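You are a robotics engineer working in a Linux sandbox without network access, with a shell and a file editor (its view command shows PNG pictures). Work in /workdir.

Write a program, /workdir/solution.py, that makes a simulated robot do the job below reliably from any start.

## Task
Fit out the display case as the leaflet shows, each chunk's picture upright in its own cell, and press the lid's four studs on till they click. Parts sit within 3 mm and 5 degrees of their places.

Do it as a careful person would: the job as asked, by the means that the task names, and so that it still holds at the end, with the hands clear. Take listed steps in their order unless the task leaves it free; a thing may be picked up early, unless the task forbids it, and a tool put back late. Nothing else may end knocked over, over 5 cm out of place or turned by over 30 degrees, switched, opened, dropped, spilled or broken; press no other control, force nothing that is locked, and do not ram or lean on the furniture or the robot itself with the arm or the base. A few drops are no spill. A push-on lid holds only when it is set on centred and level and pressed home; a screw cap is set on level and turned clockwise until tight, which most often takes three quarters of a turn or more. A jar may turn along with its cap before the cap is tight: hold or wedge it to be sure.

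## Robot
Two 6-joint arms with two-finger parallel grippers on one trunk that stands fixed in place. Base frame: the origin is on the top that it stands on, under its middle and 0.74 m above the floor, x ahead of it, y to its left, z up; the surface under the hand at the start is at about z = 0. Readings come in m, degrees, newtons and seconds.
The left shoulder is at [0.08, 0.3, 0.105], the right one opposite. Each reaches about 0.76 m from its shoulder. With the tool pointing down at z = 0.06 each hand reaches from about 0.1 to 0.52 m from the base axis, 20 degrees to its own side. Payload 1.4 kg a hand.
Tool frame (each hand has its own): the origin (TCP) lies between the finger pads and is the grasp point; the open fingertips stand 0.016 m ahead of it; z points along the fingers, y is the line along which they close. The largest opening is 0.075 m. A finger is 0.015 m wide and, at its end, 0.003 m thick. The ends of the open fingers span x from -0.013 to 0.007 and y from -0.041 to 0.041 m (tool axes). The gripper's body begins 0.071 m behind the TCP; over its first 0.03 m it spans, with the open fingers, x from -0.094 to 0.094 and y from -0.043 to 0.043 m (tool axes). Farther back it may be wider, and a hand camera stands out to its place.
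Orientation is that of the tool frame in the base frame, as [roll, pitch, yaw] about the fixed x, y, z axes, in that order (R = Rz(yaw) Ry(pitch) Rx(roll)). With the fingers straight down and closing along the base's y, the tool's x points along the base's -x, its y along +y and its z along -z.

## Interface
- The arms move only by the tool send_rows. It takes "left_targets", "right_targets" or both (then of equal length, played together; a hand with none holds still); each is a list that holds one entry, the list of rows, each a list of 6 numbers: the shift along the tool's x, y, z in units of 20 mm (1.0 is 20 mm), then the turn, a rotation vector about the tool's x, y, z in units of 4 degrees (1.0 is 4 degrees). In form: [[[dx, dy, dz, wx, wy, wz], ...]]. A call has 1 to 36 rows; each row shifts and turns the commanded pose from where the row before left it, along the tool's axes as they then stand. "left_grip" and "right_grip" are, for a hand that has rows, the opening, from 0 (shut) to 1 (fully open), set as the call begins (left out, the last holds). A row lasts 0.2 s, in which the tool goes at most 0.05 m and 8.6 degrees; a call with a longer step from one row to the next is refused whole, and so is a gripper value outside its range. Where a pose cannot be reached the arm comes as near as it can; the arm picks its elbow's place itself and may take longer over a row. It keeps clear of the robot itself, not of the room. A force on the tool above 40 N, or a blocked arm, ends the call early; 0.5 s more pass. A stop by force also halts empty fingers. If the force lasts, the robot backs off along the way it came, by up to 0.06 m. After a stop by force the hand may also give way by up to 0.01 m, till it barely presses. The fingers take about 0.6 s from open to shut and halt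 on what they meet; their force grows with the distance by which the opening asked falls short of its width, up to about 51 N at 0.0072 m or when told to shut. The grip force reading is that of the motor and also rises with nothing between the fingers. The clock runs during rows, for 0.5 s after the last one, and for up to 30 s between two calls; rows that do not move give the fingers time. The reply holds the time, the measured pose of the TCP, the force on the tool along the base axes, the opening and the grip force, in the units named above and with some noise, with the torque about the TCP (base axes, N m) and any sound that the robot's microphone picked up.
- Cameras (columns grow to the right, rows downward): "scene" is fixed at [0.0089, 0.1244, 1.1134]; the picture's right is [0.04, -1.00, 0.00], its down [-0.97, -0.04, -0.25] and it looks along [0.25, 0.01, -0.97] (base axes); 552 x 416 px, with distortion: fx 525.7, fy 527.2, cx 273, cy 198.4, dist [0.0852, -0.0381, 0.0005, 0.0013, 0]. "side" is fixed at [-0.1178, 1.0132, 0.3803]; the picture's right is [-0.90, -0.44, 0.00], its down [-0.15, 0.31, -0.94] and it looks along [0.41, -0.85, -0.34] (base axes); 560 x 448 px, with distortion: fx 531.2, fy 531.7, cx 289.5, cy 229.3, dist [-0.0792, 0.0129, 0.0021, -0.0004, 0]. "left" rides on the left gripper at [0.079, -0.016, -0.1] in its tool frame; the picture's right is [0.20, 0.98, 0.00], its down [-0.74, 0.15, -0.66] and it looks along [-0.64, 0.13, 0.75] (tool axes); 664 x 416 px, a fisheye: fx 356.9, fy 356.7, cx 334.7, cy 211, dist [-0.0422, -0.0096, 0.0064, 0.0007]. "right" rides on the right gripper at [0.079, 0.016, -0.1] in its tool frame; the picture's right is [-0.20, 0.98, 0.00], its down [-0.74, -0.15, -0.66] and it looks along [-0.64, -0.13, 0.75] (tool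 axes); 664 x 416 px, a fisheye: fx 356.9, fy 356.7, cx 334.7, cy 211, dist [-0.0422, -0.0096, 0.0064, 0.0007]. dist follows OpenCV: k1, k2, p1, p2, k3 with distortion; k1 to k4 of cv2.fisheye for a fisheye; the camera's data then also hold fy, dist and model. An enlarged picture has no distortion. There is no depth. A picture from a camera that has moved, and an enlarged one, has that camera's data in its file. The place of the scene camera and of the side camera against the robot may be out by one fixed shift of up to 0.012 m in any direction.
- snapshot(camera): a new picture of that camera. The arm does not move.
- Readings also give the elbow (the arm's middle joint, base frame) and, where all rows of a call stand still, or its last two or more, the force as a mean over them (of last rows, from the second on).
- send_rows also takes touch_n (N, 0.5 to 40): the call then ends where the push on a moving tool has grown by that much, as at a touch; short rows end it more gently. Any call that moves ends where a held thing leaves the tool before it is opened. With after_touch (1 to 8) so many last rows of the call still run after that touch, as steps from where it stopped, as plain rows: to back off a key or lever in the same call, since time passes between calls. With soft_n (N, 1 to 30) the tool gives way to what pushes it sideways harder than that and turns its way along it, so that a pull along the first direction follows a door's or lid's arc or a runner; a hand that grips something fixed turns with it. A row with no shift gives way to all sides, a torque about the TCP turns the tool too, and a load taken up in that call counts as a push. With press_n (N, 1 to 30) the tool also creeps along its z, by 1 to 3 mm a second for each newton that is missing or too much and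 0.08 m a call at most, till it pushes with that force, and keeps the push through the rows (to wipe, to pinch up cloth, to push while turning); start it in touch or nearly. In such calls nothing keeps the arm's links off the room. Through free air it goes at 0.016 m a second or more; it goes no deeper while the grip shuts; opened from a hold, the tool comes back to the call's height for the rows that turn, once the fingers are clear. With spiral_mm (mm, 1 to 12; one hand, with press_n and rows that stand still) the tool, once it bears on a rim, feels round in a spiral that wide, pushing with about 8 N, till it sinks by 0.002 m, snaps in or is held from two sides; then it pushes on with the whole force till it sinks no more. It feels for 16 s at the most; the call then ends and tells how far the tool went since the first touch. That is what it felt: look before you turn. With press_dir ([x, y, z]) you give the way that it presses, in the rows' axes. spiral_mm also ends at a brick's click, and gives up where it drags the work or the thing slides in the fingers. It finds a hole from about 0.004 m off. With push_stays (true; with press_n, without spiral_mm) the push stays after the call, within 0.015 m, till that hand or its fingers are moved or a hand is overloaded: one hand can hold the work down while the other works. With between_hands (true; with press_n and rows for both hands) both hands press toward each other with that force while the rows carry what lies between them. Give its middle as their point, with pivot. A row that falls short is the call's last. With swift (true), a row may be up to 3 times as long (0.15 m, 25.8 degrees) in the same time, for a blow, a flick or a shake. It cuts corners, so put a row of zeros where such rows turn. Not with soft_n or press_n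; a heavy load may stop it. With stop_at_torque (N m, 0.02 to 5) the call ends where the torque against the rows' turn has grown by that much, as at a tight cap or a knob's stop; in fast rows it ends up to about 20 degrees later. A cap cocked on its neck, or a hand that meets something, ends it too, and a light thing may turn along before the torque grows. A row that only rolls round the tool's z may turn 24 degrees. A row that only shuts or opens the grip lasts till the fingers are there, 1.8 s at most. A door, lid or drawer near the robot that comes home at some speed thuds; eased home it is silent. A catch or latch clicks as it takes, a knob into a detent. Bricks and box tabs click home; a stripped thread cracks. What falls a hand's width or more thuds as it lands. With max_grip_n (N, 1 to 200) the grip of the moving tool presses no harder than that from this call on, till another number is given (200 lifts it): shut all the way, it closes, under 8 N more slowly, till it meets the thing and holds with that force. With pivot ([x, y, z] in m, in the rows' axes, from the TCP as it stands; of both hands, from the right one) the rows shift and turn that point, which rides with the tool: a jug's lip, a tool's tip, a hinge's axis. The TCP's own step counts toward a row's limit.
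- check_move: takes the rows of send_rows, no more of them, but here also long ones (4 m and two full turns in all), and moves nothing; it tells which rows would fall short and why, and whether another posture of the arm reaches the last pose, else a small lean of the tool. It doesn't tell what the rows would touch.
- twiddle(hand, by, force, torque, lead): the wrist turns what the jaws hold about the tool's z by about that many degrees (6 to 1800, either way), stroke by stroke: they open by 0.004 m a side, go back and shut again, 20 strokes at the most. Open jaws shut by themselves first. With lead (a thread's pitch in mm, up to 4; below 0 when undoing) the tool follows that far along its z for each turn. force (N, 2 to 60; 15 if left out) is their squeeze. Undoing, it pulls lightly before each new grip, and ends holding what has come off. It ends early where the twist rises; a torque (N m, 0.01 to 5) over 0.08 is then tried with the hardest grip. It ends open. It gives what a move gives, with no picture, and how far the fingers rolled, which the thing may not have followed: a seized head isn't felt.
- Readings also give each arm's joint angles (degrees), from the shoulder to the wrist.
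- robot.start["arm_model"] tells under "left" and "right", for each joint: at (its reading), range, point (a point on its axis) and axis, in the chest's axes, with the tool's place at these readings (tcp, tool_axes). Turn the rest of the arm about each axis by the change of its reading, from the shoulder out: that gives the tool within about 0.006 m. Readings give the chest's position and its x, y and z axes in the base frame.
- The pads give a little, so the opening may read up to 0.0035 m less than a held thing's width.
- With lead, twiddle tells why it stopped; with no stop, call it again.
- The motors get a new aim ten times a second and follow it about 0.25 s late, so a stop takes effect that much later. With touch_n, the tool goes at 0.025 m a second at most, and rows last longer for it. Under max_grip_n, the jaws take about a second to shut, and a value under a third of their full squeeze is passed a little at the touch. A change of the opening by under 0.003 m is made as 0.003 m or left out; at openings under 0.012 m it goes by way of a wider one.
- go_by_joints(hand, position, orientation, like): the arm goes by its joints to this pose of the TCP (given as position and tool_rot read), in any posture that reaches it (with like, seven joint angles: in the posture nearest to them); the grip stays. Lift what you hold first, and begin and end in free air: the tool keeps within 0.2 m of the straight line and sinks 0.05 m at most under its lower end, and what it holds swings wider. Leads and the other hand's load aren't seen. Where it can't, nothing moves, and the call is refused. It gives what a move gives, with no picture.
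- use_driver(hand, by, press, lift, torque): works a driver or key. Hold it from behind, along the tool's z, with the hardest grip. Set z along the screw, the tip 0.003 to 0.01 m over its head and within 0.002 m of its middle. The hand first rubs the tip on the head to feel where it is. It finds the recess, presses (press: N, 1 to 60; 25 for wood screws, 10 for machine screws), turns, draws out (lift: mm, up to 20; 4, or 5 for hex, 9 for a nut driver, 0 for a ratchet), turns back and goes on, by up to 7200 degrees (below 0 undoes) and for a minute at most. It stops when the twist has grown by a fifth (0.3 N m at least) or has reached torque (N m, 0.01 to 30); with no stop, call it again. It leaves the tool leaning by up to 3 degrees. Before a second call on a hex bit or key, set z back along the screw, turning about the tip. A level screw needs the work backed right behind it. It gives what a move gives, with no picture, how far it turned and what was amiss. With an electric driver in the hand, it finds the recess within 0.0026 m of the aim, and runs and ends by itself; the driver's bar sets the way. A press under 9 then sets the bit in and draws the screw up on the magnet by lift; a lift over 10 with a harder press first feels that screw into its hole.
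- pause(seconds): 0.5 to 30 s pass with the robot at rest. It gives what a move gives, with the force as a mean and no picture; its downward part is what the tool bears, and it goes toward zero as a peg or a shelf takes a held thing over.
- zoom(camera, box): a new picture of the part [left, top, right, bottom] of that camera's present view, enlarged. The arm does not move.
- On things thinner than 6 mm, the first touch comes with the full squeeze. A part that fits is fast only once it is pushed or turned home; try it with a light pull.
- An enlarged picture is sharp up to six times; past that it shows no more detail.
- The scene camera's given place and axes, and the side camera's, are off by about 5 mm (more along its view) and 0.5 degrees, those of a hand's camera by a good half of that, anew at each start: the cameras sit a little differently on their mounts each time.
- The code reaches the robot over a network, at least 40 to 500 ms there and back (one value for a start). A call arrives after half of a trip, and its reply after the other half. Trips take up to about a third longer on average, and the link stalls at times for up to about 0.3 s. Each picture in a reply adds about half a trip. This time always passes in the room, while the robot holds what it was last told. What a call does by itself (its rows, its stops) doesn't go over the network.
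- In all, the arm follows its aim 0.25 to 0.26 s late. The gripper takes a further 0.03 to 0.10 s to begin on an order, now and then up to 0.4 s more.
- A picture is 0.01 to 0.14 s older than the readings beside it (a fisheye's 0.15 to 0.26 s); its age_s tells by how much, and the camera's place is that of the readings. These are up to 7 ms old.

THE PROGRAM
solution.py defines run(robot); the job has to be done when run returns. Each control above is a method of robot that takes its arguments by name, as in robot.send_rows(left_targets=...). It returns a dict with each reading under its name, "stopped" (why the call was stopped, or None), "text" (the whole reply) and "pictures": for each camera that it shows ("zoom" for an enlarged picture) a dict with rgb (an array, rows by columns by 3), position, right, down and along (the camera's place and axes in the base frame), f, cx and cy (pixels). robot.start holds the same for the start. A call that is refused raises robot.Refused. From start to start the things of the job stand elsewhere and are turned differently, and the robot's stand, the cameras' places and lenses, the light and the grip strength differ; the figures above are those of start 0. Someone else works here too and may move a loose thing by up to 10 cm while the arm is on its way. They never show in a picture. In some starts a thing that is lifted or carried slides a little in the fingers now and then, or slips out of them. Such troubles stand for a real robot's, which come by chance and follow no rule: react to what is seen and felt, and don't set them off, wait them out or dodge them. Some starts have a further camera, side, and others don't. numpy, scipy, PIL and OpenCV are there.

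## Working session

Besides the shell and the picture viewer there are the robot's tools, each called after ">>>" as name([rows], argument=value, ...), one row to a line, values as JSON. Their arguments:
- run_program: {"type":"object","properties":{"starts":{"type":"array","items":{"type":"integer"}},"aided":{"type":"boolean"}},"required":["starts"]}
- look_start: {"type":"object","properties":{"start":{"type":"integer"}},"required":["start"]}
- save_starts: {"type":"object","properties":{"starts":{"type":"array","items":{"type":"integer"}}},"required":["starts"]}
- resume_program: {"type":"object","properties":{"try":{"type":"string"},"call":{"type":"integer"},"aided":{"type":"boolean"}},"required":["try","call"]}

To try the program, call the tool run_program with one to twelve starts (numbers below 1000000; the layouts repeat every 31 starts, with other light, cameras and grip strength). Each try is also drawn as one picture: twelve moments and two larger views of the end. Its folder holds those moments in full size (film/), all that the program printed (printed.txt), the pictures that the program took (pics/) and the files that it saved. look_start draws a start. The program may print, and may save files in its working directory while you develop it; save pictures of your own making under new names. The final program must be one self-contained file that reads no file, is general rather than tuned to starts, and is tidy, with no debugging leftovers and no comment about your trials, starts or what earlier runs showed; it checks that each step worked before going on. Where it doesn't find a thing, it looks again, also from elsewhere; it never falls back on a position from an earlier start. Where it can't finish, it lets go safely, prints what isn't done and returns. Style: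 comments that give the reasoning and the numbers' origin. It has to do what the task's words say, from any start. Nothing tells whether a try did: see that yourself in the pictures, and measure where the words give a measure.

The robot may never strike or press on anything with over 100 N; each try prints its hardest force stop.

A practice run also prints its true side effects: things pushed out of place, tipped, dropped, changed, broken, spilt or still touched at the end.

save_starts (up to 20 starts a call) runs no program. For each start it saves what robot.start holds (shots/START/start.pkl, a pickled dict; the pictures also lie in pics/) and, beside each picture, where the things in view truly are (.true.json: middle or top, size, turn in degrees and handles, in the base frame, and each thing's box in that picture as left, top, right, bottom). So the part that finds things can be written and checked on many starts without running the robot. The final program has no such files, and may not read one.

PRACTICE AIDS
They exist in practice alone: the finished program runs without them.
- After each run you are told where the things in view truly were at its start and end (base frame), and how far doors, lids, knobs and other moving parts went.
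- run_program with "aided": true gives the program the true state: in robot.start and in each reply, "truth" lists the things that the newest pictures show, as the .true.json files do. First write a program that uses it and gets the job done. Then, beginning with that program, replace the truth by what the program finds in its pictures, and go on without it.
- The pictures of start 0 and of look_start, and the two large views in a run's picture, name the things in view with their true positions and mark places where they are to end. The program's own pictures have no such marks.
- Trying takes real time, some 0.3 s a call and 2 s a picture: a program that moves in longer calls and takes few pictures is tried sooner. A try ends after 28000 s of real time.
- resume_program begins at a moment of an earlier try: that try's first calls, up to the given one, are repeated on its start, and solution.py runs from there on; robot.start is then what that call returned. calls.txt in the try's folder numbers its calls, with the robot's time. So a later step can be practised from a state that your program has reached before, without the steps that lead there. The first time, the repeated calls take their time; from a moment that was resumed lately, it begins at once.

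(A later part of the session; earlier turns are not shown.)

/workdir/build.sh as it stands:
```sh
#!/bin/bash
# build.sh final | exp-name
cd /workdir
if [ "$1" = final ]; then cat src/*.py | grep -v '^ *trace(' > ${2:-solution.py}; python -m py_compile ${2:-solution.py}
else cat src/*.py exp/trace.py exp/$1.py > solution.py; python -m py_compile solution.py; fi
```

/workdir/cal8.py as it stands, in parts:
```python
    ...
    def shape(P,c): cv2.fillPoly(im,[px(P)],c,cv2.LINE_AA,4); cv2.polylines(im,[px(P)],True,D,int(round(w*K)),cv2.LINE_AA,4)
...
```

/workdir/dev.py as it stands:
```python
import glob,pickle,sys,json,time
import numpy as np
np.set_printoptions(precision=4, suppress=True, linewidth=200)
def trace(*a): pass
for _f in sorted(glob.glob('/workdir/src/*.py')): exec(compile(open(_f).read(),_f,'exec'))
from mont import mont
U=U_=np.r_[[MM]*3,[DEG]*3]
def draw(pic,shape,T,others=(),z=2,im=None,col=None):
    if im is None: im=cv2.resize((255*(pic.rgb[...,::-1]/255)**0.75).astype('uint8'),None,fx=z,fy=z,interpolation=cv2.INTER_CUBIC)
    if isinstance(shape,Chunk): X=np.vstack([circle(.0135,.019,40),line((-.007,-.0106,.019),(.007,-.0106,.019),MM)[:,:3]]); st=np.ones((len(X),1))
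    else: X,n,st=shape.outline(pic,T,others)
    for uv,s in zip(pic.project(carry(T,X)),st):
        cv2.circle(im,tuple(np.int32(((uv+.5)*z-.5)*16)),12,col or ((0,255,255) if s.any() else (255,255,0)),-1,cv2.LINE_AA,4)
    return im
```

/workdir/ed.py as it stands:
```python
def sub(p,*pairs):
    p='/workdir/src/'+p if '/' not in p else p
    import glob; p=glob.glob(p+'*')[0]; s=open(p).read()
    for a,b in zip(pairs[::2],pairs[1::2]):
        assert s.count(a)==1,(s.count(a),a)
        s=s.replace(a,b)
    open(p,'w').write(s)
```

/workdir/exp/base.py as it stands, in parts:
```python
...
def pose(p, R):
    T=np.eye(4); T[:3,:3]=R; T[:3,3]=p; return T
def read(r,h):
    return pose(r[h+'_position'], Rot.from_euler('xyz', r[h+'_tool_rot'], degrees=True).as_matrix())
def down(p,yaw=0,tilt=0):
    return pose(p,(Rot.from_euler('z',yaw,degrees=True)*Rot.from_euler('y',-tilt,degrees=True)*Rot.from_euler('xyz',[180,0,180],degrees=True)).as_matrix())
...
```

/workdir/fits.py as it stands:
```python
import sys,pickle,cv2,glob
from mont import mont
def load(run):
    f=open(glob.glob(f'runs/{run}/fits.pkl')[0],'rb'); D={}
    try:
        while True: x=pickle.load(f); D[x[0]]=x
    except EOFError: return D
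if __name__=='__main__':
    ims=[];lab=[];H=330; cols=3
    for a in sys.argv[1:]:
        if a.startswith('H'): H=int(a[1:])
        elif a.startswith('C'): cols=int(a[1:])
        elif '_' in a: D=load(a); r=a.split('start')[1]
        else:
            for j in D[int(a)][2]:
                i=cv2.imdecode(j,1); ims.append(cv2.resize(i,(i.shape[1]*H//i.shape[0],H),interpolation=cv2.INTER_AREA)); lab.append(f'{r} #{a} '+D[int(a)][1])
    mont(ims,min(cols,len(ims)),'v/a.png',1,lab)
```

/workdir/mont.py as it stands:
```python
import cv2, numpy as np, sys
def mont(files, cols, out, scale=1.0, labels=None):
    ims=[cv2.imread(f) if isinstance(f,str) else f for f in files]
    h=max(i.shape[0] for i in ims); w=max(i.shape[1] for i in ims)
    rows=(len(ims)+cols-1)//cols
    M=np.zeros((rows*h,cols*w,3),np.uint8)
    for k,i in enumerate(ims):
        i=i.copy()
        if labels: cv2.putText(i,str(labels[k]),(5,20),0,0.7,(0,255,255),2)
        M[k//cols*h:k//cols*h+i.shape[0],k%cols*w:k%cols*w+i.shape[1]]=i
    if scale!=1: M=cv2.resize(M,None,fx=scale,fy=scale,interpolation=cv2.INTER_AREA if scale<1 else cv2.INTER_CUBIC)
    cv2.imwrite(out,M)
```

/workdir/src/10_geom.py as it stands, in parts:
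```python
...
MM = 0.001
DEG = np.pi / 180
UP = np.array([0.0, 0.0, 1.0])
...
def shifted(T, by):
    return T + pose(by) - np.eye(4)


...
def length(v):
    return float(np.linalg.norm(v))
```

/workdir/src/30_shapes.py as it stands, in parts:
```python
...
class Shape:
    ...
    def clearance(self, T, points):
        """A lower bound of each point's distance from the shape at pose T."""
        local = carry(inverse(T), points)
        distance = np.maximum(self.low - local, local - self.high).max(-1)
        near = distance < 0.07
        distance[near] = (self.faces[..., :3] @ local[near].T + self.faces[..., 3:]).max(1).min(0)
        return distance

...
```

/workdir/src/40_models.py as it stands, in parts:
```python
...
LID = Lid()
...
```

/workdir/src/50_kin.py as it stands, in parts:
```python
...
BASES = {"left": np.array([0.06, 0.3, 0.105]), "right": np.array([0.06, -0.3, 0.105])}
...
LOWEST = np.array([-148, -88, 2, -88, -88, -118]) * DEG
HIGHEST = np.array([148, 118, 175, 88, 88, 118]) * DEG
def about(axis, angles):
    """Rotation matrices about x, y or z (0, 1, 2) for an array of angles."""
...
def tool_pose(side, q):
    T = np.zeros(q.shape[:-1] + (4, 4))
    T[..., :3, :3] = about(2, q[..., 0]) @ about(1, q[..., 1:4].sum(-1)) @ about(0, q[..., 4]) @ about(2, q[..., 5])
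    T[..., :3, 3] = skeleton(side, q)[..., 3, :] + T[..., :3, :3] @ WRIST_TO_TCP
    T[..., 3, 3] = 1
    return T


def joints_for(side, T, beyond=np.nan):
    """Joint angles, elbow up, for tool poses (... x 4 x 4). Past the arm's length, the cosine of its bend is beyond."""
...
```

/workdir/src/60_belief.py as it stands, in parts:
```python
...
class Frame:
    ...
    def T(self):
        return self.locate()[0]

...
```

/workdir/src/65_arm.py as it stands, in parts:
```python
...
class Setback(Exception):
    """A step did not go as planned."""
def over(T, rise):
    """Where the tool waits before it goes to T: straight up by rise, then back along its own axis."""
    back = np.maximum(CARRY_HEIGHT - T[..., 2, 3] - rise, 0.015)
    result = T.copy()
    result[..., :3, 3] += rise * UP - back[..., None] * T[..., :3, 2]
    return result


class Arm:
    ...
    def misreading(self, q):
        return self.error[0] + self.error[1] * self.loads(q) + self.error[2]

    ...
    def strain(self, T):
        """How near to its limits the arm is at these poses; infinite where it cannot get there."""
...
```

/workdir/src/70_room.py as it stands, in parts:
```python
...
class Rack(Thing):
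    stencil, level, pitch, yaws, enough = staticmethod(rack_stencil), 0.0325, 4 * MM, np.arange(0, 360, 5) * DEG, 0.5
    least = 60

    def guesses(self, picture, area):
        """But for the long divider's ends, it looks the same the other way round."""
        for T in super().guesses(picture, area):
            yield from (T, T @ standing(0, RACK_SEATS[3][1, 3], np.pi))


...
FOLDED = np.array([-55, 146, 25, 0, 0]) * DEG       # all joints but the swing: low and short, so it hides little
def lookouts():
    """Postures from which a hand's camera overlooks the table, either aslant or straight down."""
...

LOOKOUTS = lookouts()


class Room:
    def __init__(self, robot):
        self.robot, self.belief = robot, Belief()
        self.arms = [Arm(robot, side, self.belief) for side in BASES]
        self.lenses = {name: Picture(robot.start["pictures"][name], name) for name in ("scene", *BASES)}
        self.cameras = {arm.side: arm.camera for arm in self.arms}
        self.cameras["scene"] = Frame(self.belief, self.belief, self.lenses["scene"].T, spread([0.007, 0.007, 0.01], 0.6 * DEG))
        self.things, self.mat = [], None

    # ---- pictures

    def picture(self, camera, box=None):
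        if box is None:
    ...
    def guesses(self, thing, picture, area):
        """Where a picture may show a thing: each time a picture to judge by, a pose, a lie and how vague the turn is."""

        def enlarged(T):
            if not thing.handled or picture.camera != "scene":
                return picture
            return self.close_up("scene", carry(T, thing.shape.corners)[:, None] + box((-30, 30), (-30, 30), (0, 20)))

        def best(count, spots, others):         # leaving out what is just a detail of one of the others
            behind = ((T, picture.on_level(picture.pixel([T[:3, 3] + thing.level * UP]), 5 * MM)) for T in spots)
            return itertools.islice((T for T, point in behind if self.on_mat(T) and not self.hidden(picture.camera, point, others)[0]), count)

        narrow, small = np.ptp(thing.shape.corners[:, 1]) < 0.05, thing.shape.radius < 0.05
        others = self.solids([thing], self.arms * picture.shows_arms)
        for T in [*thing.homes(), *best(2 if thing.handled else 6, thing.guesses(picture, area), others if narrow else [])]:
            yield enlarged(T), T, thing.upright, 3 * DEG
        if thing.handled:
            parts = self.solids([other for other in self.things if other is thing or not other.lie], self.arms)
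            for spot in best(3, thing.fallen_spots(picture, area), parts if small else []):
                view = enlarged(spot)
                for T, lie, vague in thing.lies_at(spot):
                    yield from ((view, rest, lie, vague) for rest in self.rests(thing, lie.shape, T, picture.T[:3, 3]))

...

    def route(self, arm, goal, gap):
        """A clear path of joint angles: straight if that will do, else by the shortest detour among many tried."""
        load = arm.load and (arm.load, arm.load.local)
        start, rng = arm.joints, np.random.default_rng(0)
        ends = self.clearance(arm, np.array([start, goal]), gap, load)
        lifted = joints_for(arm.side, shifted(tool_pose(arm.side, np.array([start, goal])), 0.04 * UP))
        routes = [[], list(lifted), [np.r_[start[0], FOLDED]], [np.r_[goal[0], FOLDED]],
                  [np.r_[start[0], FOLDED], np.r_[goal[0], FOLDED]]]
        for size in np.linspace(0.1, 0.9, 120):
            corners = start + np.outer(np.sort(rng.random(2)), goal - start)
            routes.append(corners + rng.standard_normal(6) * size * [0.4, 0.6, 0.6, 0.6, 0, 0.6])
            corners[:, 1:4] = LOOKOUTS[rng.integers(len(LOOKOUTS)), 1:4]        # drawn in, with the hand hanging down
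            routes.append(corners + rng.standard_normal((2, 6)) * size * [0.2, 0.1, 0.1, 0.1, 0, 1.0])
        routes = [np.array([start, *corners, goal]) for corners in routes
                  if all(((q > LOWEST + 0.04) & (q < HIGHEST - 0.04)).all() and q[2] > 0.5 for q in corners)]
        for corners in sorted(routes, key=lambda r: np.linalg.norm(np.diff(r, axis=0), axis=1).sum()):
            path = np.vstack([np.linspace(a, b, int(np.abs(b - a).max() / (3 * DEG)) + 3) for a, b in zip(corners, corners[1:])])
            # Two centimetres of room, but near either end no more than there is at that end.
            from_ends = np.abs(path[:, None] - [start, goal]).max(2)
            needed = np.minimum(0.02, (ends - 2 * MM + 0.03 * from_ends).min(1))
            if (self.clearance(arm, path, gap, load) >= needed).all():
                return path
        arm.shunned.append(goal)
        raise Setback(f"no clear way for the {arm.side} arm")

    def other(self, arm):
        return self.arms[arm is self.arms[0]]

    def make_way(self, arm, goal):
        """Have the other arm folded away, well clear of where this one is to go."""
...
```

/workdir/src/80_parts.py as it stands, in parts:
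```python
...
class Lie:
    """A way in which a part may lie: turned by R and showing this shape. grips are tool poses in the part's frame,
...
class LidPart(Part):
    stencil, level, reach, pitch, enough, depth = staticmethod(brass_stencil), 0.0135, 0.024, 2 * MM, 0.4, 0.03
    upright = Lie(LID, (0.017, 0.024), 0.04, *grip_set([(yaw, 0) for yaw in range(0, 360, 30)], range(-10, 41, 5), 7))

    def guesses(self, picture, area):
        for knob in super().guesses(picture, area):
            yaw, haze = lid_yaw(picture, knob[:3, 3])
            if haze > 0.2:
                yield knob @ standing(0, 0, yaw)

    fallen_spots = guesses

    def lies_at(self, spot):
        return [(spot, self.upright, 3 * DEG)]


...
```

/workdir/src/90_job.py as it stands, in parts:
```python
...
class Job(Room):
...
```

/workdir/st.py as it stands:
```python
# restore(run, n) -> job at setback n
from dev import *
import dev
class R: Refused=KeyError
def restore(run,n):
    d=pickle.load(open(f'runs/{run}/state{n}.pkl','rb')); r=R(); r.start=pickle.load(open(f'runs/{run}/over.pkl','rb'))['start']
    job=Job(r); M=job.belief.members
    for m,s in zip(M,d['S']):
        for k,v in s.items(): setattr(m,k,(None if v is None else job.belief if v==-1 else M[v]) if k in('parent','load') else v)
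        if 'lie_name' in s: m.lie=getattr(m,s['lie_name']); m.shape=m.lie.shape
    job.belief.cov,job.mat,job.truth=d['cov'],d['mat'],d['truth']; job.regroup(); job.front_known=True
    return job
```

View /workdir/runs/033_start51/film.png

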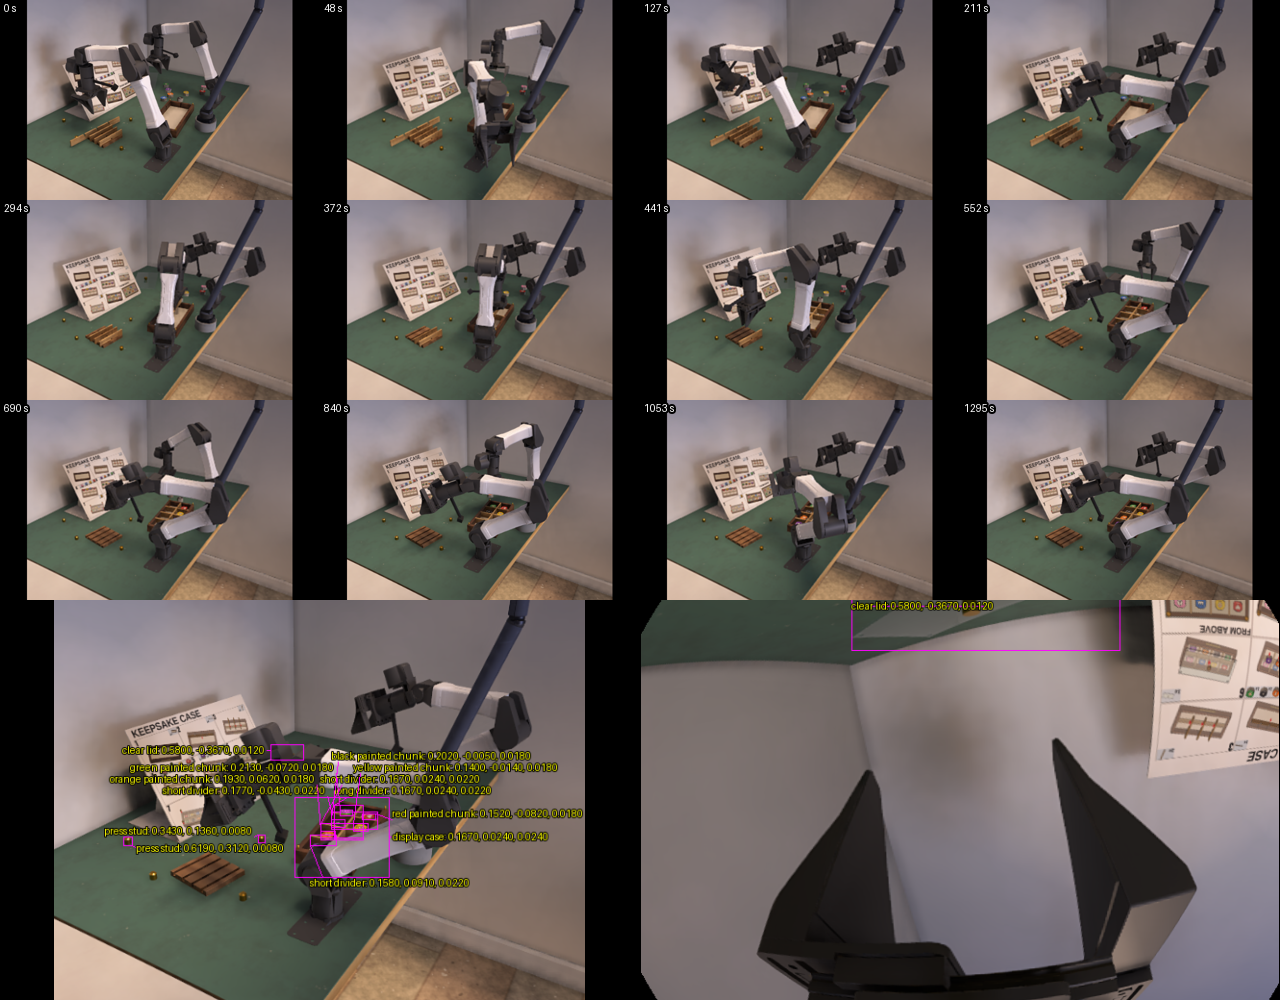

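```bash
cd /workdir && export OMP_NUM_THREADS=1; cat src/45_find.py; python - <<'E'
import glob,pickle,numpy as np
seen={}
for f in sorted(glob.glob('runs/0[23]*/over.pkl')):
    s=int(f.split('start')[1].split('/')[0]); seen[s]=f
for s in sorted(seen,key=lambda s:(s%31,s)):
    d=pickle.load(open(seen[s],'rb')); p=d['start']['pictures']['scene']
    print(s%31,s,(d['mat'].T.ravel()*1000).round(),np.ptp(d['mat'],axis=0).round(2),np.round(p['position'],2))
E
python fits.py 033_start51 13 14 227 H416 C3
```

```text
# ---------------------------------------------------------------- finding things anywhere in a picture

TABLE = np.array([[-0.08, -0.85], [0.8, 0.9]])      # corners of all that the arms could reach


def mosaic(whole, tiles, scale=2.6):
    """One sharp picture from enlarged parts of a camera's view, each exposed like the whole view."""
    result = copy.copy(whole)
    result.model, result.width, result.height = None, int(whole.width * scale), int(whole.height * scale)
    result.focal, result.centre = whole.focal * scale * 0.96, (whole.centre + 0.5) * scale - 0.5
    pixels = np.stack(np.meshgrid(np.arange(result.width), np.arange(result.height)), -1)
    uv = whole.project(result.rays(pixels))
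    result.rgb = whole.sample(uv) * whole.inside(uv, 0)[..., None]
    for tile in tiles:
        corners = result.project(tile.rays([[2, 2], [tile.width - 2, tile.height - 2]]))
        (left, top), (right, bottom) = np.maximum(corners, 0).astype(int)
        part = slice(top, bottom), slice(left, right)
        sharp = tile.sample(tile.project(result.rays(pixels[part])))
        result.rgb[part] = sharp * np.median((result.rgb[part] + 1) / (sharp + 1), (0, 1))
    return result


def from_above(picture, z, pitch, area=TABLE):
    """A grid of points at height z, their tints with the picture's colour cast taken out, and which show."""
    x, y = (np.arange(low, high, pitch) for low, high in area.T)
    points = np.stack(np.broadcast_arrays(x[:, None], y[None], z), -1)
    uv = picture.pixel(points)
    some = tint(picture.rgb[::8, ::8]).reshape(-1, 3)
    greenest = some[np.argsort(np.abs(some[:, :2] - TINTS[MAT, :2] + 0.1).sum(1))[:len(some) // 4]]
    tints, shows = tint(picture.sample(uv)) - np.median(greenest, 0), picture.inside(uv)
    # The light also changes from place to place; the mat round about tells how.
    weight = likeness(tints, 0, (0.07, 0.1, 0.6)) * shows
    sums = cv2.blur(np.dstack([tints * weight[..., None], weight]), (int(0.15 / pitch),) * 2)
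    return points, tints - sums[..., :3] / (sums[..., 3:] + 0.03) + TINTS[MAT], shows


def likeness(tints, to, leeway):
    return np.exp(-0.5 * (((tints - to) / leeway) ** 2).sum(-1))


def mat_like(tints):
    return np.clip((-0.04 - tints[..., 0]) / 0.1, 0, 1) * (np.abs(tints[..., 1] - TINTS[MAT, 1]) < 0.3)


def not_mat(tints):
    return 1 - likeness(tints, TINTS[MAT], (0.11, 0.17, 0.9))


def wood_like(tints):
    return np.clip((tints[..., 0] - 0.08) / 0.15, 0, 1) * np.clip((-0.1 - tints[..., 1]) / 0.12, 0, 1)


def pine_like(tints):
    return likeness(tints, TINTS[PINE], (0.15, 0.18, 0.4))


def brass_like(tints):
    return np.clip((-0.38 - tints[..., 1]) / 0.25, 0, 1) * (np.abs(tints[..., 0] - 0.15) < 0.35)


def pale(tints):
    return np.clip((tints[..., 2] - 4.5) / 0.3, 0, 1) * np.clip((tints[..., 0] + 0.18) / 0.06, 0, 1)


def within(x, y, half_x, half_y):
    return (np.abs(x) < half_x) & (np.abs(y) < half_y)


def between(r, inner, outer):
    return (r >= inner) & (r < outer)


# A stencil lists what a thing looks like from above: (a test of the tint, a region in mm, its weight).

def case_stencil(x, y):
    rim = within(x, y, 146, 72) & ~within(x, y, 133, 59)
    return [(wood_like, rim, 0.5), (not_mat, rim, 0.6), (pale, rim, -0.5), (pale, within(x, y, 125, 50), 0.3),
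            (not_mat, within(x, y, 165, 90) & ~within(x, y, 150, 76), -0.5)]


def rack_stencil(x, y):
    tops = within(x, y, 137, 3.5) | (within(x, (y + 16) % 32 - 16, 63, 3.5) & between(y, -112, 0))
    around = within(x, y + 48, 165, 90) & ~within(x, y, 142, 10) & ~within(x, y + 48, 70, 66)
    return [(wood_like, tops, 0.7), (wood_like, within(x, y + 48, 52, 58), 0.3), (wood_like, around, -0.7)]


def slat_stencil(half_x, half_y, x, y):
    slat, around = within(x, y, half_x, half_y), within(x, y, half_x + 12, half_y + 13) & ~within(x, y, half_x + 3, half_y + 4)
    return [(pine_like, slat, 1.0), (pine_like, around, -0.8), (mat_like, slat, -0.5)]


def leaflet_stencil(x, y):
    beside = within(x, np.abs(y) - 230, 10, 14)
    return [(pale, within(x - 8, y, 6, 208), 1.0), (pale, within(x + 12, y, 10, 215), -1.0), (pale, beside, -0.7),
            (mat_like, within(x + 12, y, 10, 215), 0.3), (mat_like, within(x - 45, y, 35, 120), -1.0)]


def brass_stencil(x, y):
    r = np.hypot(x, y)
    around = between(r, 16, 22)
    return [(brass_like, r < 9, 0.6), (not_mat, r < 7, 0.4), (brass_like, around, -0.5), (not_mat, around, -0.4)]


def chunk_stencil(x, y):
    r = np.hypot(x, y)
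    return [(not_mat, r < 15, 1.0), (mat_like, r < 6, -0.3), (not_mat, between(r, 22, 27), -0.8)]


def sweep(picture, stencil, z, half, pitch, yaws=(0.0,), area=TABLE):
    """Slide and turn a stencil (reaching half metres each way) over the view from above.
    Gives the poses where it fits at all, the best first."""
    points, tints, shows = from_above(picture, z, pitch, area)
    flat = level_grid(int(half / pitch), pitch / MM, 0).transpose(1, 0, 2)
    layers, best, best_yaw = {}, np.full(shows.shape, -9.0, np.float32), np.zeros(shows.shape)
    for yaw in yaws:
        x, y, _ = np.moveaxis(flat @ about(2, yaw), -1, 0)
        score = 0
        for test, region, weight in stencil(x, y):
            if test not in layers:
                layers[test] = (test(tints) * shows).astype(np.float32)
            score = score + cv2.filter2D(layers[test], -1, region * weight / region.sum(), borderType=cv2.BORDER_CONSTANT)
        best_yaw[score > best] = yaw
        best = np.maximum(best, score)
    apart_by = np.ones((2 * int(min(half / 2, 0.03) / pitch) + 1,) * 2, np.uint8)
    peaks = (best == cv2.dilate(best, apart_by)) & (best > 0.2)
    return [standing(*points[peaks][k, :2], best_yaw[peaks][k]) for k in np.argsort(-best[peaks])[:80]]


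@functools.lru_cache(2)
def chunks_in(picture, *area):
    """For each lump of the right size, the best first: how well which chunk's picture matches, where and at what turn."""
    chunks, found = [Chunk(colour) for colour in CHUNKS], []
    for lump in sweep(picture, chunk_stencil, CHUNK_HEIGHT / 2, 0.027, 3 * MM, area=np.reshape(area, (2, 2)))[:40]:
        matches = [chunk.search(picture, inverse(picture.T) @ lump, 0.013, np.arange(0, 360, 12) * DEG) for chunk in chunks]
        k = np.argmax([score for _, score in matches])
        T, score = matches[k]
        if score > 0.65:
            found.append((score, chunks[k].colour, picture.project(carry(T, CHUNK_HEIGHT * UP)), yaw_of(picture.T @ T)))
    return sorted(found, key=lambda one: -one[0])


def lid_yaw(picture, knob):
    """The turn about the knob at which the sheet's outline shows the most haze, and how much that is."""
    points, tints, shows = from_above(picture, LID_THICKNESS, 1.5 * MM, knob[:2] + np.array([[-0.19], [0.19]]))
    plain = shows & (likeness(tints, TINTS[MAT] + Lid.HAZE, (0.14, 0.3, 0.7)) > 0.4)
    haze = np.where(plain, tints @ [0.7, 1.0, 0.3], np.nan)
    yaws = np.arange(180) * DEG
    outward = np.cross(LID.edges[:, 3:], UP)

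    def along_outline(beyond):
        at = (LID.edges[:, :3] + beyond * outward) @ about(2, -yaws) + knob - points[0, 0]
        return haze[tuple(np.moveaxis(np.rint(at[..., :2] / (1.5 * MM)).astype(int), -1, 0))]

    steps = np.mean([along_outline(-d * MM) - along_outline(d * MM) for d in (4, 6, 8)], 0)
    score = np.nansum(np.clip(steps, -0.06, 0.06), 1) / (np.isfinite(steps).sum(1) + 60) / 0.06
    return yaws[score.argmax()], score.max()


def mat_bounds(picture):
    """How far the mat is seen to reach: [[least x, least y], [most x, most y]]."""
    points, tints, shows = from_above(picture, 0, 4 * MM)
    mat = shows & (likeness(tints, TINTS[MAT], (0.06, 0.06, 0.3)) > 0.4)
    seen = points[cv2.morphologyEx(np.uint8(mat), cv2.MORPH_OPEN, np.ones((9, 9))) > 0][:, :2]
    feet = [0, -0.43]           # where its edge is hidden, it at least reaches past the right arm's foot plate
    return np.array([np.minimum(np.percentile(seen, 0.3, 0), feet), np.percentile(seen, 99.7, 0)])


0 0 [ -40.  748. -430.  774.] [0.79 1.2 ] [0.01 0.12 1.11]
1 1 [ -44.  748. -466.  758.] [0.79 1.22] [-0.12  0.44  1.45]
2 2 [ -52.  740. -814.  390.] [0.79 1.2 ] [0.39 0.11 1.11]
3 3 [ -60.  736. -446.  886.] [0.8  1.33] [0.55 0.11 1.22]
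4 4 [ -44.  660. -698.  526.] [0.7  1.22] [0.25 0.99 0.5 ]
5 5 [ -56.  724. -430.  766.] [0.78 1.2 ] [0.1  0.09 1.22]
6 6 [ -80.  644. -430.  786.] [0.72 1.22] [-0.25  0.31  1.22]
7 7 [ -28.  768. -450.  778.] [0.8  1.23] [-0.11  0.4   1.51]
8 8 [ -36.  760. -430.  786.] [0.8  1.22] [0.03 0.24 1.19]
9 9 [ -32.  760. -430.  786.] [0.79 1.22] [-0.12  0.49  1.47]
10 10 [ -60.  736. -494.  734.] [0.8  1.23] [0.02 0.32 1.19]
11 11 [ -60.  736. -550.  678.] [0.8  1.23] [0.06 0.26 1.16]
12 12 [ -52.  740. -442.  782.] [0.79 1.22] [0.6  0.97 0.88]
13 13 [ -64.  732. -434.  790.] [0.8  1.22] [0.07 0.09 1.15]
14 14 [ -52.  744. -438.  790.] [0.8  1.23] [0.5  0.14 1.23]
15 15 [ -40.  760. -430.  786.] [0.8  1.22] [0.15 0.01 1.15]
16 16 [ -36.  784. -798.  470.] [0.82 1.27] [-0.11  0.63  0.84]
16 47 [ -56.  748. -746.  494.] [0.8  1.24] [ 0.   -0.1   1.25]
17 17 [ -64.  732. -742.  486.] [0.8  1.23] [ 0.6  -0.37  1.1 ]
17 48 [ -60.  736. -754.  474.] [0.8  1.23] [ 0.55 -0.34  1.12]
18 18 [ -60.  728. -430.  786.] [0.79 1.22] [-0.05  0.19  1.17]
19 19 [ -48.  616. -486.  694.] [0.66 1.18] [0.26 1.16 0.42]
20 20 [ -40.  764. -642.  594.] [0.8  1.24] [ 0.04 -0.06  1.24]
20 51 [ -36.  764. -650.  582.] [0.8  1.23] [-0.38  1.11  0.69]
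21 21 [ -48.  752. -430.  802.] [0.8  1.23] [-0.07 -0.05  1.22]
21 52 [ -48.  740. -434.  778.] [0.79 1.21] [0.03 0.2  1.27]
22 22 [ -36.  760. -738.  494.] [0.8  1.23] [-0.03 -0.34  1.21]
23 23 [ -36.  752. -430.  802.] [0.79 1.23] [0.22 0.04 1.28]
23 54 [ -40.  752. -434.  774.] [0.79 1.21] [0.08 0.06 1.27]
24 24 [ -44.  760. -638.  602.] [0.8  1.24] [-0.08 -0.01  0.62]
24 55 [ -52.  736. -638.  578.] [0.79 1.22] [ 0.03 -0.39  1.14]
25 25 [ -48.  748. -442.  774.] [0.8  1.22] [-0.06  0.06  1.16]
26 26 [ -32.  752. -434.  770.] [0.78 1.2 ] [-0.01  0.37  1.12]
26 57 [ -44.  744. -446.  766.] [0.79 1.21] [0.41 0.47 1.5 ]
27 27 [ -68.  724. -550.  674.] [0.79 1.22] [0.07 0.52 1.52]
27 58 [ -56.  736. -542.  682.] [0.79 1.22] [0.5  0.35 1.23]
28 28 [ -60.  732. -434.  790.] [0.79 1.22] [0.33 0.12 1.23]
29 29 [ -48.  752. -442.  786.] [0.8  1.23] [-0.09  0.02  0.61]
29 60 [ -52.  740. -430.  794.] [0.79 1.22] [0.03 0.08 1.1 ]
30 30 [ -44.  740. -438.  778.] [0.78 1.22] [-0.08  0.02  0.62]
30 61 [ -40.  748. -430.  726.] [0.79 1.16] [-0.06  0.19  1.15]
```

View /workdir/v/a.png

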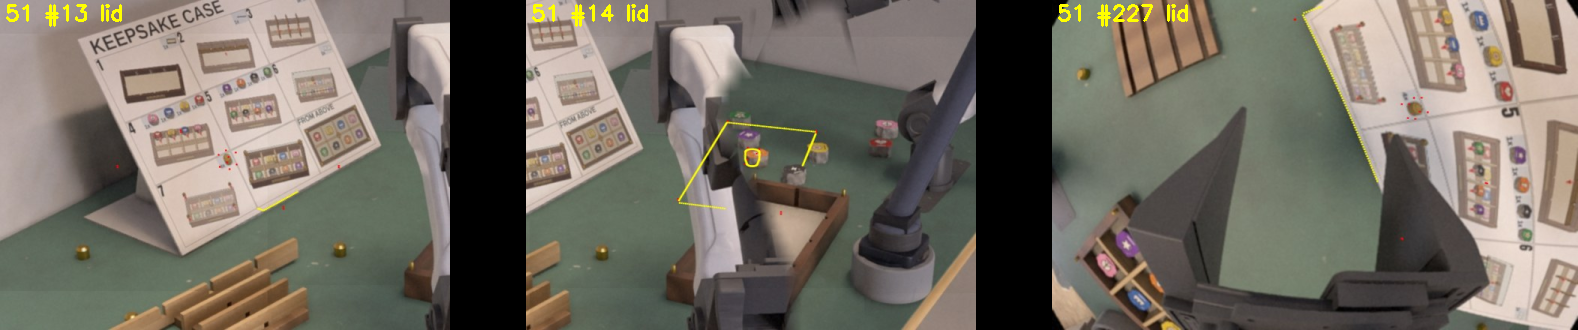

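```bash
cd /workdir && export OMP_NUM_THREADS=1; grep -h "fit#[0-9]* lid" runs/03[23]*/log.txt | awk '{for(i=1;i<=NF;i++) if($i=="share" && $(i+1)>0.4) print $(i-2)=="scene"?"scene":"hand", int($(i+3)/20)*20}' | sort -k1,1 -k2,2n | uniq -c | awk '{printf "%s:%s x%s; ", $2,$3,$1}'; echo; grep -n "SETBACK" runs/033_start6/log.txt | cut -c1-120 | tail -7;  grep -B14 "SETBACK#1 " runs/033_start6/log.txt | sed 's/  */ /g; s/ sd .*//' | cut -c1-170; grep -B5 -A3 "SETBACK#1 " runs/033_start48/log.txt | sed 's/  */ /g; s/ sd .*//' | cut -c1-250
```

```text
hand:40 x5; hand:60 x17; hand:80 x28; hand:100 x22; hand:120 x19; hand:140 x29; hand:160 x5; hand:180 x6; hand:200 x9; hand:220 x20; hand:240 x10; hand:260 x21; hand:280 x2; scene:0 x1; scene:20 x6; scene:60 x1; scene:80 x2; scene:100 x10; scene:120 x3; scene:140 x2; scene:160 x2; scene:200 x1; scene:240 x17; scene:260 x2; scene:300 x2; scene:320 x1; scene:340 x1; scene:360 x17; 
505:1230 308 SETBACK#7 no clear way for the left arm @ set_aside put_down travel route
506:1230 308 SETBACK#8 the purple chunk cannot be fitted as it is held @ install place bring
507:1233 308 SETBACK#9 no clear way for the left arm @ set_aside put_down travel route
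508:1233 308 SETBACK#10 the purple chunk cannot be fitted as it is held @ install place bring
509:1238 308 SETBACK#11 no clear way for the left arm @ set_aside put_down travel route
510:1238 308 SETBACK#12 the purple chunk cannot be fitted as it is held @ install place bring
586:1363 347 SETBACK#13 the right arm was held up @ install place fetch take withdraw move follow
1178 299 fit#174 orange chunk right 1 share 0.56 n 2285 d [ 0.1 0.18 -0.22 -0. -0.03 0.78]
1178 299 fit#175 orange chunk right 1 share 0.56 n 2285 d [-0.12 0.2 -0.55 -0.05 -0.11 0.91]
1178 299 LEFT orange chunk [-0.4 1.1 0. 0. -0. 0.8] max 1.3 TRUE [-0.7 0.8 10.5] yaw 1 tilt 0
1179 299 plan purple chunk at [0.01 0.09 0. ] taking 0.89 direct inf left tilt 20 [ 0.22 -0.07]
1183 300 send r 20 {} [ 307.5 -303.5 168.2] F [-0.11, 0.06, 0.56] gap 0.035 
1190 301 send l 36 {'left_grip': 0.69} [ -5.4 111.5 103.7] F [0.1, -1.1, -0.8] gap 0.052 
1191 302 send l 2 {'left_grip': 0.69} [ -5.4 111.5 103.7] F [0.03, 0.01, -0.68] gap 0.052 
1192 303 fit#176 purple chunk left 1 share 0.91 n 2285 d [ 1.8 -2.69 1.91 -0.41 -0.32 -0.4 ]
1194 304 send l 8 {} [ 4.3 91. 47.7] F [-0.19, 0.33, 0.57] gap 0.052 
1195 305 fit#177 purple chunk left 1 share 0.89 n 2285 d [ 0.32 0.08 0.99 -0.15 -0.18 0.05]
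1197 306 send l 7 {} [ 7.1 85.3 24.4] F [-0.58, 4.05, 7.2] gap 0.052 
1197 306 at grasp [-0.48 -0.3 -0.61 0.24 0.18 0.28]
1200 307 send l 5 {'left_grip': 0.0} [ 5.6 83.6 24.4] F [-0.34, 1.84, 5.4] gap 0.0292 
1205 308 send l 11 {} [ -9.1 108.7 99.9] F [0.4, -0.18, -1.18] gap 0.0292 
1208 308 SETBACK#1 no clear way for the left arm @ install place fetch put_down travel route
 964 297 send r 9 {'right_grip': 0.69} [ 137.7 -221. 103.5] F [0.68, -0.08, 0.51] gap 0.0521 
 965 298 fit#191 purple chunk right 1 share 0.94 n 2285 d [-1.1 -0.85 0.36 -0.17 0.13 -0.22]
 967 299 send r 8 {} [ 140.2 -221.7 42. ] F [-0.56, 0.08, 0.2] gap 0.0521 
 968 300 fit#192 purple chunk right 1 share 0.89 n 2285 d [-0.55 -0.06 0.22 -0.14 0.09 -0.25]
 968 301 send r 7 {} [ 140.4 -221.2 39.9] F [0.0, 0.1, 1.1] gap 0.0521 right hand out of reach, approached as far as the arm can: row 2 (row 2: the arm would meet the robot's body; short by 0.006 m and 0.0 degrees)
 968 301 SETBACK#1 the right arm was held up @ install place fetch take move follow
 970 302 send r 9 {} [ 140.1 -221. 102.6] F [-0.1, -1.15, -0.86] gap 0.0521 
 970 302 plan purple chunk at [ 0.14 -0.23 0. ] taking 0.00 direct 4.38 right tilt 0 [ 0.15 -0.14]
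 975 303 send r 22 {'right_grip': 0.69} [ 143.2 -217.2 105. ] F [-0.16, 0.13, 0.19] gap 0.0521 
```

```bash
cd /workdir && export OMP_NUM_THREADS=1; cat > t6.py <<'E'
from st import *
np.set_printoptions(precision=1,suppress=True,linewidth=220)
job=restore('033_start6',1); arm=job.arms[0]; load=(arm.load,arm.load.local)
goal=arm.shunned[-1]; print(arm.joints/DEG,goal/DEG,job.clearance(arm,np.array([arm.joints,goal]),arm.gap,load)/MM)
path=np.linspace(arm.joints,goal,25); print(job.clearance(arm,path,arm.gap,load)/MM)
for j in range(6):
    for s in (-1,1):
        print(j,s,job.clearance(arm,arm.joints+np.outer(np.arange(0,40,4)*s*DEG,np.eye(6)[j]),arm.gap,load)/MM)
t=time.time(); job.clearance(arm,np.linspace(arm.joints,goal,40),arm.gap,load); print(time.time()-t)
t=time.time(); job.clearance(arm,np.linspace(arm.joints,goal,400),arm.gap,load); print(time.time()-t)
t=time.time(); job.clearance(arm,np.linspace(arm.joints,goal,4),arm.gap,load); print(time.time()-t)
E
python t6.py; grep -B6 -A6 "SETBACK#13 " runs/033_start6/log.txt | sed 's/  */ /g; s/ sd .*//' | cut -c1-250; sed -n 30,75p src/30_shapes.py
```

```text
[-137.6  -28.6  138.2   65.1  -19.3  105.7] [-49.4  32.6  74.   77.6  20.  -78.4] [29.5 53.8]
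[ 29.5  32.3  30.3  24.7   6.8 -11.2 -28.9 -46.4 -63.3 -74.4 -58.9 -47.6 -50.  -34.1 -21.2  -9.3   5.6  11.9  -2.5  10.3  28.8  44.2  51.9  57.3  53.8]
0 -1 [29.5 32.3 36.2 36.1 37.7 39.2 40.5 41.3 41.5 41.1]
0 1 [29.5 27.8 27.2 27.6 35.6 31.5 25.  19.4 14.9 11.3]
1 -1 [29.5 35.6 36.5 33.3 29.7 25.6 21.1 16.3 13.2 17.8]
1 1 [ 29.5  24.   18.9  14.4  10.5   7.1   4.4  -1.9 -11.3 -20. ]
2 -1 [29.5 24.9 21.2 18.5 16.8 13.9  8.2  3.  -0.9 -3.5]
2 1 [ 29.5  26.8  11.1  -5.6 -23.1 -33.  -26.8 -34.6 -52.3 -58.7]
3 -1 [ 29.5  25.7  22.   18.4  15.    9.7   0.7  -8.6 -17.3 -25.6]
3 1 [ 29.5  29.2  17.1   5.3  -6.3 -15.7 -12.  -20.3 -30.5 -32.2]
4 -1 [29.5 29.9 30.7 32.1 33.1 27.7 22.9 18.6 15.  12. ]
4 1 [29.5 29.7 30.4 31.6 33.2 35.4 38.1 41.2 40.9 34.2]
5 -1 [29.5 34.9 40.7 42.8 43.3 45.  47.8 46.9 45.1 43.8]
5 1 [29.5 24.7 20.3 16.5 13.2 10.5  8.4  6.8  5.9  5.6]
0.013067245483398438
0.11713719367980957
0.005515336990356445
1355 343 fit#203 lid right 1 share 0.83 n 208 d [ 1. -1. -0.93 -0.12 -0.06 0.19]
1357 344 send r 6 {} [ 478.1 -179.7 24.6] F [0.09, -0.2, 0.67] gap 0.0401 
1358 345 send r 4 {} [ 478.3 -180.4 23.4] F [-1.07, -0.14, 0.62] gap 0.0401 
1358 345 at grasp [ 0.2 0.08 -0.18 -0.08 -0.01 -0.04]
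1361 346 send r 5 {'right_grip': 0.0} [ 478.7 -180.1 23. ] F [-0.85, -0.25, 1.92] gap 0.0214 
1363 347 send r 10 {} [ 480.4 -195.9 72.6] F [-1.1, 0.1, -0.6] gap 0.0 stopped in row 6 (right hand): the held thing left the tool; the commanded pose is now the measured one stopped in row 6 (right hand): the held thing left the tool; the commanded 
1363 347 SETBACK#13 the right arm was held up @ install place fetch take withdraw move follow
1364 348 send r 7 {} [ 480.9 -201.1 117.5] F [-3.16, -0.14, -0.82] gap 0.0 
1367 349 send r 18 {} [ 307. -305. 163.2] F [0.09, 0.49, 0.93] gap 0.0 
1373 353 fit#204 lid scene 1 share 0.47 n 70 d [-0.25 -1.93 -1.41 -3.17 1.18 1.19]
1373 353 fit#205 lid scene 1 share 1.00 n 373 d [-1.23 0.97 -2.36 0.2 -0.09 -0.35]
1373 353 fit#206 lid scene 1 share 1.00 n 373 d [-1.21 0.96 -2.33 0.2 -0.09 -0.34]
1373 353 FOUND lid ['upright'] [ 477.09 -170.13 11.49] z [0. 0. 1.] x [-0.54 0.84 -0. ] TRUE []


class Shape:
    """Convex pieces, each given as (corner points, material), and points along the edges.
    berth is how much further than from other things the arms stay away from it."""

    smear = 0.5         # pixels by which blur and gloss may make it look larger or smaller
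    roughness = 0.12 * MM       # how far its true edges may lie from mine

    def __init__(self, pieces, edges=(), berth=0.0):
        self.berth = berth
        faces = [np.unique(ConvexHull(points).equations.round(7), axis=0) for points, _ in pieces]
        most = max(map(len, faces))
        self.faces = np.array([np.vstack([f] + [f[:1]] * (most - len(f))) for f in faces])
        self.materials = np.array([[material] * most for _, material in pieces])
        self.corners = np.vstack([points for points, _ in pieces])
        self.low, self.high = self.corners.min(0), self.corners.max(0)
        self.middle, self.radius = (self.low + self.high) / 2, length(self.high - self.low) / 2
        self.edges = np.vstack(edges) if len(edges) else np.zeros((0, 6))

    def spread_points(self, share, pitch=0.012):
        """Points all through the shape's bounding box, shrunk to that share of its size."""
        axes = (np.linspace(low, high, int((high - low) / pitch) + 2) for low, high in zip(self.low, self.high))
        return self.middle + share * (block(*axes) - self.middle)

    def resting(self, R):
        """Its pose when it is turned by R and touches the ground, with its middle over the origin."""
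        T = pose(-R @ self.middle, R)
        return shifted(T, -carry(T, self.corners)[:, 2].min() * UP)

    def cast(self, T, rays):
        """Distance, material and face normal that rays from the camera meet; T is the shape's pose there."""
        normals = self.faces[..., :3]
        outside = (normals @ inverse(T)[:3, 3] + self.faces[..., 3])[..., None].astype(np.float32)
        slope = normals.astype(np.float32) @ (rays @ T[:3, :3]).T.astype(np.float32)
        at = -outside / np.where(slope == 0, 1e-12, slope)
        entering = np.where(slope < 0, at, -np.inf)
        enter, leave = entering.max(1), np.where(slope >= 0, at, np.inf).min(1)
        enter = np.where((enter < leave) & (enter > 0), enter, np.inf)
        piece, ray = enter.argmin(0), np.arange(len(rays))
        face = entering[piece, :, ray].argmax(1)
        return enter[piece, ray], self.materials[piece, face], normals[piece, face] @ T[:3, :3].T

    def clearance(self, T, points):
        """A lower bound of each point's distance from the shape at pose T."""
        local = carry(inverse(T), points)
```

```bash
cd /workdir && export OMP_NUM_THREADS=1; python - <<'E'
import re
s=open('src/70_room.py').read()
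a=s.index("    def route(self, arm, goal, gap):"); b=s.index("    def other(self, arm):")
open('/tmp/old_route.py','w').write('\n'.join(l[4:] for l in s[a:b].replace('def route','def old_route').split('\n')))
new='''    def route(self, arm, goal, gap):
        """A clear path of joint angles: straight if that will do, else a short one by way of other postures (A* search)."""
        load, ends = arm.load and (arm.load, arm.load.local), np.array([arm.joints, goal])
        room = self.clearance(arm, ends, gap, load)

        def clear(q):       # two centimetres of room, but near either end no more than there is at that end
            needed = np.minimum(0.02, (room - 2 * MM + 0.03 * np.abs(q[:, None] - ends).max(2)).min(1))
            return self.clearance(arm, q, gap, load) >= needed

        stops = way_points(arm.side, ends)
        stops = np.vstack([ends, stops[clear(stops)]])
        legs = np.linalg.norm(stops[:, None] - stops, axis=2)
        paths, untried = {0: ends[:0]}, np.full(legs.shape, np.inf)     # untried: the length of the path that a leg would end
        untried[0, 1:] = legs[0, 1:]
        for _ in range(1500):
            a, b = np.unravel_index((untried + 1.4 * legs[1]).argmin(), legs.shape)
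            so_far, untried[a, b] = untried[a, b], np.inf
            if np.isinf(so_far):
                break
            leg = np.linspace(stops[a], stops[b], int(np.abs(stops[b] - stops[a]).max() / (3 * DEG)) + 3)
            if clear(leg[::4]).all() and clear(leg).all():
                paths[b], untried[b] = np.vstack([paths[a], leg]), so_far + legs[b]
                untried[:, list(paths)] = np.inf
            if 1 in paths:
                return paths[1]
        arm.shunned.append(goal)
        raise Setback(f"no clear way for the {arm.side} arm")

'''
s=s[:a]+new+s[b:]
s=s.replace('''LOOKOUTS = lookouts()

''','''LOOKOUTS = lookouts()


def way_points(side, ends):
    """Postures by which a way between these two may lead: each of them lifted or folded, and others scattered between
    them, both as they come and drawn in, with the hand hanging down."""
    rng = np.random.default_rng(0)
    scattered = ends[0] + np.outer(np.clip(rng.uniform(-0.2, 1.2, 300), 0, 1), ends[1] - ends[0])
    scattered[::3, 1:4] = LOOKOUTS[rng.integers(len(LOOKOUTS), size=100), 1:4]
    scattered += rng.standard_normal((300, 6)) * rng.uniform(0.1, 0.9, (300, 1)) * [0.4, 0.4, 0.4, 0.4, 0.2, 0.8]
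    lifted = joints_for(side, shifted(tool_pose(side, ends), 0.04 * UP))
    q = np.vstack([lifted, np.c_[ends[:, 0], [FOLDED] * 2], scattered])
    return q[((q > LOWEST + 0.04) & (q < HIGHEST - 0.04)).all(1) & (q[:, 2] > 0.5)]

''')
open('src/70_room.py','w').write(s)
from ed import sub
sub('45','''    feet = [0, -0.43]           # where its edge is hidden, it at least reaches past the right arm's foot plate
    return np.array([np.minimum(np.percentile(seen, 0.3, 0), feet), np.percentile(seen, 99.7, 0)])
''','''    # Where an edge is hidden, the mat still reaches past the right arm's foot plate and measures 0.8 by 1.22 m.
    low = np.minimum(np.percentile(seen, 0.3, 0), [-0.03, -0.43])
    return np.array([low, np.maximum(np.percentile(seen, 99.7, 0), low + [0.78, 1.2])])
''','"""How far the mat is seen to reach:','"""How far the mat reaches:')
sub('70','''        narrow, small = np.ptp(thing.shape.corners[:, 1]) < 0.05, thing.shape.radius < 0.05
''','''        narrow, small = min(thing.reach, np.ptp(thing.shape.corners[:, 1])) < 0.05, thing.shape.radius < 0.05
''')
sub('80','''    upright = Lie(LID, (0.017''','''    least = 60
    upright = Lie(LID, (0.017''')
E
cat > t7.py <<'E'
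from st import *
import dev
exec(open('/tmp/old_route.py').read(),dev.__dict__)
def test(job,arm,goal):
    out=[]
    for f in dev.old_route,Job.route:
        t=time.time()
        try: p=f(job,arm,goal,arm.gap); L=np.linalg.norm(np.diff(p,axis=0),axis=1).sum()/length(goal-arm.joints)
        except Setback: L=np.inf
        out+=[L,time.time()-t]
    return out
np.set_printoptions(precision=2,suppress=True,linewidth=220)
if sys.argv[1]=='a':
  for n in 1,3,5,7,9,11:
    job=restore('033_start6',n); arm=job.arms[0]; print(n,np.array(test(job,arm,arm.shunned[-1])),flush=True)
else:
  R=[]
  for run,n in ('033_start6',1),('033_start6',13),('033_start51',1),('033_start47',1):
    job=restore(run,n); rng=np.random.default_rng(n)
    for arm in job.arms:
        if np.abs(job.other(arm).q[1:]-FOLDED).max()>.2: job.other(arm).q=np.r_[0.17*np.sign(BASES[job.other(arm).side][1]),FOLDED]
        load=arm.load and (arm.load,arm.load.local)
        T=np.array([pose([rng.uniform(0,.6),rng.uniform(-.6,.6),.105],about(2,rng.uniform(-3.1,3.1))@about(1,np.pi-rng.uniform(-.4,.8))) for _ in range(600)])
        q=joints_for(arm.side,T[np.isfinite(arm.strain(T))]); c=job.clearance(arm,q,arm.gap,load); q=q[c>.008]; c=c[c>.008]; q=q[np.argsort(c)][:24]; rng.shuffle(q)
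        for a,b in zip(q[::2],q[1::2]):
            arm.q=a-arm.misreading(a); R.append(test(job,arm,b))
  R=np.array(R); print(len(R),'fail old',np.isinf(R[:,0]).sum(),'new',np.isinf(R[:,2]).sum()); ok=np.isfinite(R[:,[0,2]]).all(1); print(R[ok].mean(0),R[ok].max(0)); print(R[~ok])
E
python t7.py a & python t7.py b; wait
```

```text
1 [ inf 2.44 1.29 2.89]
3 [ inf 2.98 1.04 0.81]
5 [ inf 2.78 1.06 0.72]
7 [ inf 2.28 1.12 1.1 ]
9 [ inf 1.24 2.88 1.48]
11 [ inf 2.81 1.05 0.67]
96 fail old 0 new 0
[1.04 0.11 1.04 0.13] [3.03 1.73 1.8  1.34]
[]
```

```bash
cd /workdir && export OMP_NUM_THREADS=1; grep -n "def way_points\|least = 60\|0.78, 1.2" src/*.py | cut -c1-120; python f3.py 51 19 4 6 61 12 2>&1 | cut -c1-330; ./build.sh e5
```

```text
src/45_find.py:166:    return np.array([low, np.maximum(np.percentile(seen, 99.7, 0), low + [0.78, 1.2])])
src/70_room.py:53:    least = 60
src/70_room.py:98:def way_points(side, ends):
src/80_parts.py:195:    least = 60
51 21s miss ['red chunk', 'yellow chunk', 'blue chunk', 'pink chunk', 'green chunk', 'orange chunk', 'purple chunk', 'lid'] err [ 1. 10.] +-1 cas 0.59 cas 0.35 cas 0.23 cas 0.24 cas 0.21 cas 0.33 lea 0.99 lea 1.00 rac 0.90 rac 0.67 yel 0.43 bla 0.69 lid 0.14 stu 1.00 stu 0.76 stu 0.76 stu 0.96 stu 0.76 stu 0.37 stu 0.37 stu 0.83
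19 21s miss ['rack', 'red chunk', 'yellow chunk', 'blue chunk', 'pink chunk', 'green chunk', 'black chunk', 'orange chunk', 'purple chunk'] err [-7.  3.] +-5 cas 0.93 cas 0.93 lea 1.00 lea 0.69 rac 0.42 rac 0.35 rac 0.39 rac 0.45 rac 0.06 rac 0.07 lid 0.83 lid 1.00 stu 1.00 stu 0.79 stu 0.79 stu 0.72 stu 0.72 stu 0.93 stu 0.72 s
4 19s miss ['red chunk', 'yellow chunk', 'blue chunk', 'pink chunk', 'green chunk', 'black chunk', 'orange chunk', 'purple chunk', 'lid'] err [6. 3.] +-0 cas 0.88 cas 0.26 lea 0.98 lea 0.64 rac 0.93 rac 0.40 lid 0.18 stu 1.00 stu 1.00 stu 1.00 stu 1.00 stu 1.00 stu 0.60 stu 0.60 stu 0.54 stu 0.93 stu 0.36 NP 0.03
6 20s miss [] err [-3.  8.] +-3 cas 0.79 cas 0.08 lea 1.00 lea 1.00 rac 0.86 rac 0.61 red 0.91 yel 0.73 blu 0.90 pin 0.85 gre 0.78 bla 0.79 ora 0.72 pur 0.87 lid 1.00 stu 0.98 stu 1.00 stu 0.98 stu 1.00 stu 0.98 stu 0.82 stu 0.82 stu 0.14
61 21s miss ['stud 4'] err [ -0. -14.] +-1 cas 0.87 cas 0.43 lea 1.00 lea 1.00 rac 0.91 rac 0.68 red 0.91 yel 0.80 blu 0.93 pin 0.86 gre 0.88 bla 0.84 ora 0.81 pur 0.90 lid 0.99 stu 1.00 stu 1.00 stu 1.00 stu 1.00 stu 1.00 stu 0.00 stu 0.00 stu 0.01 stu 0.03 stu 0.03 stu 0.07 stu 0.05
12 21s miss [] err [-13.   5.] +-2 cas 0.87 cas 0.29 lea 0.63 lea 1.00 rac 0.88 rac 0.65 red 0.90 yel 0.68 blu 0.91 blu 0.91 pin 0.87 gre 0.77 gre 0.76 bla 0.90 ora 0.81 ora 0.81 pur 0.90 pur 0.90 lid 0.83 stu 0.70 stu 0.91 stu 0.70 stu 0.64 stu 0.64 stu 0.86 stu 0.64 stu 0.00
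```

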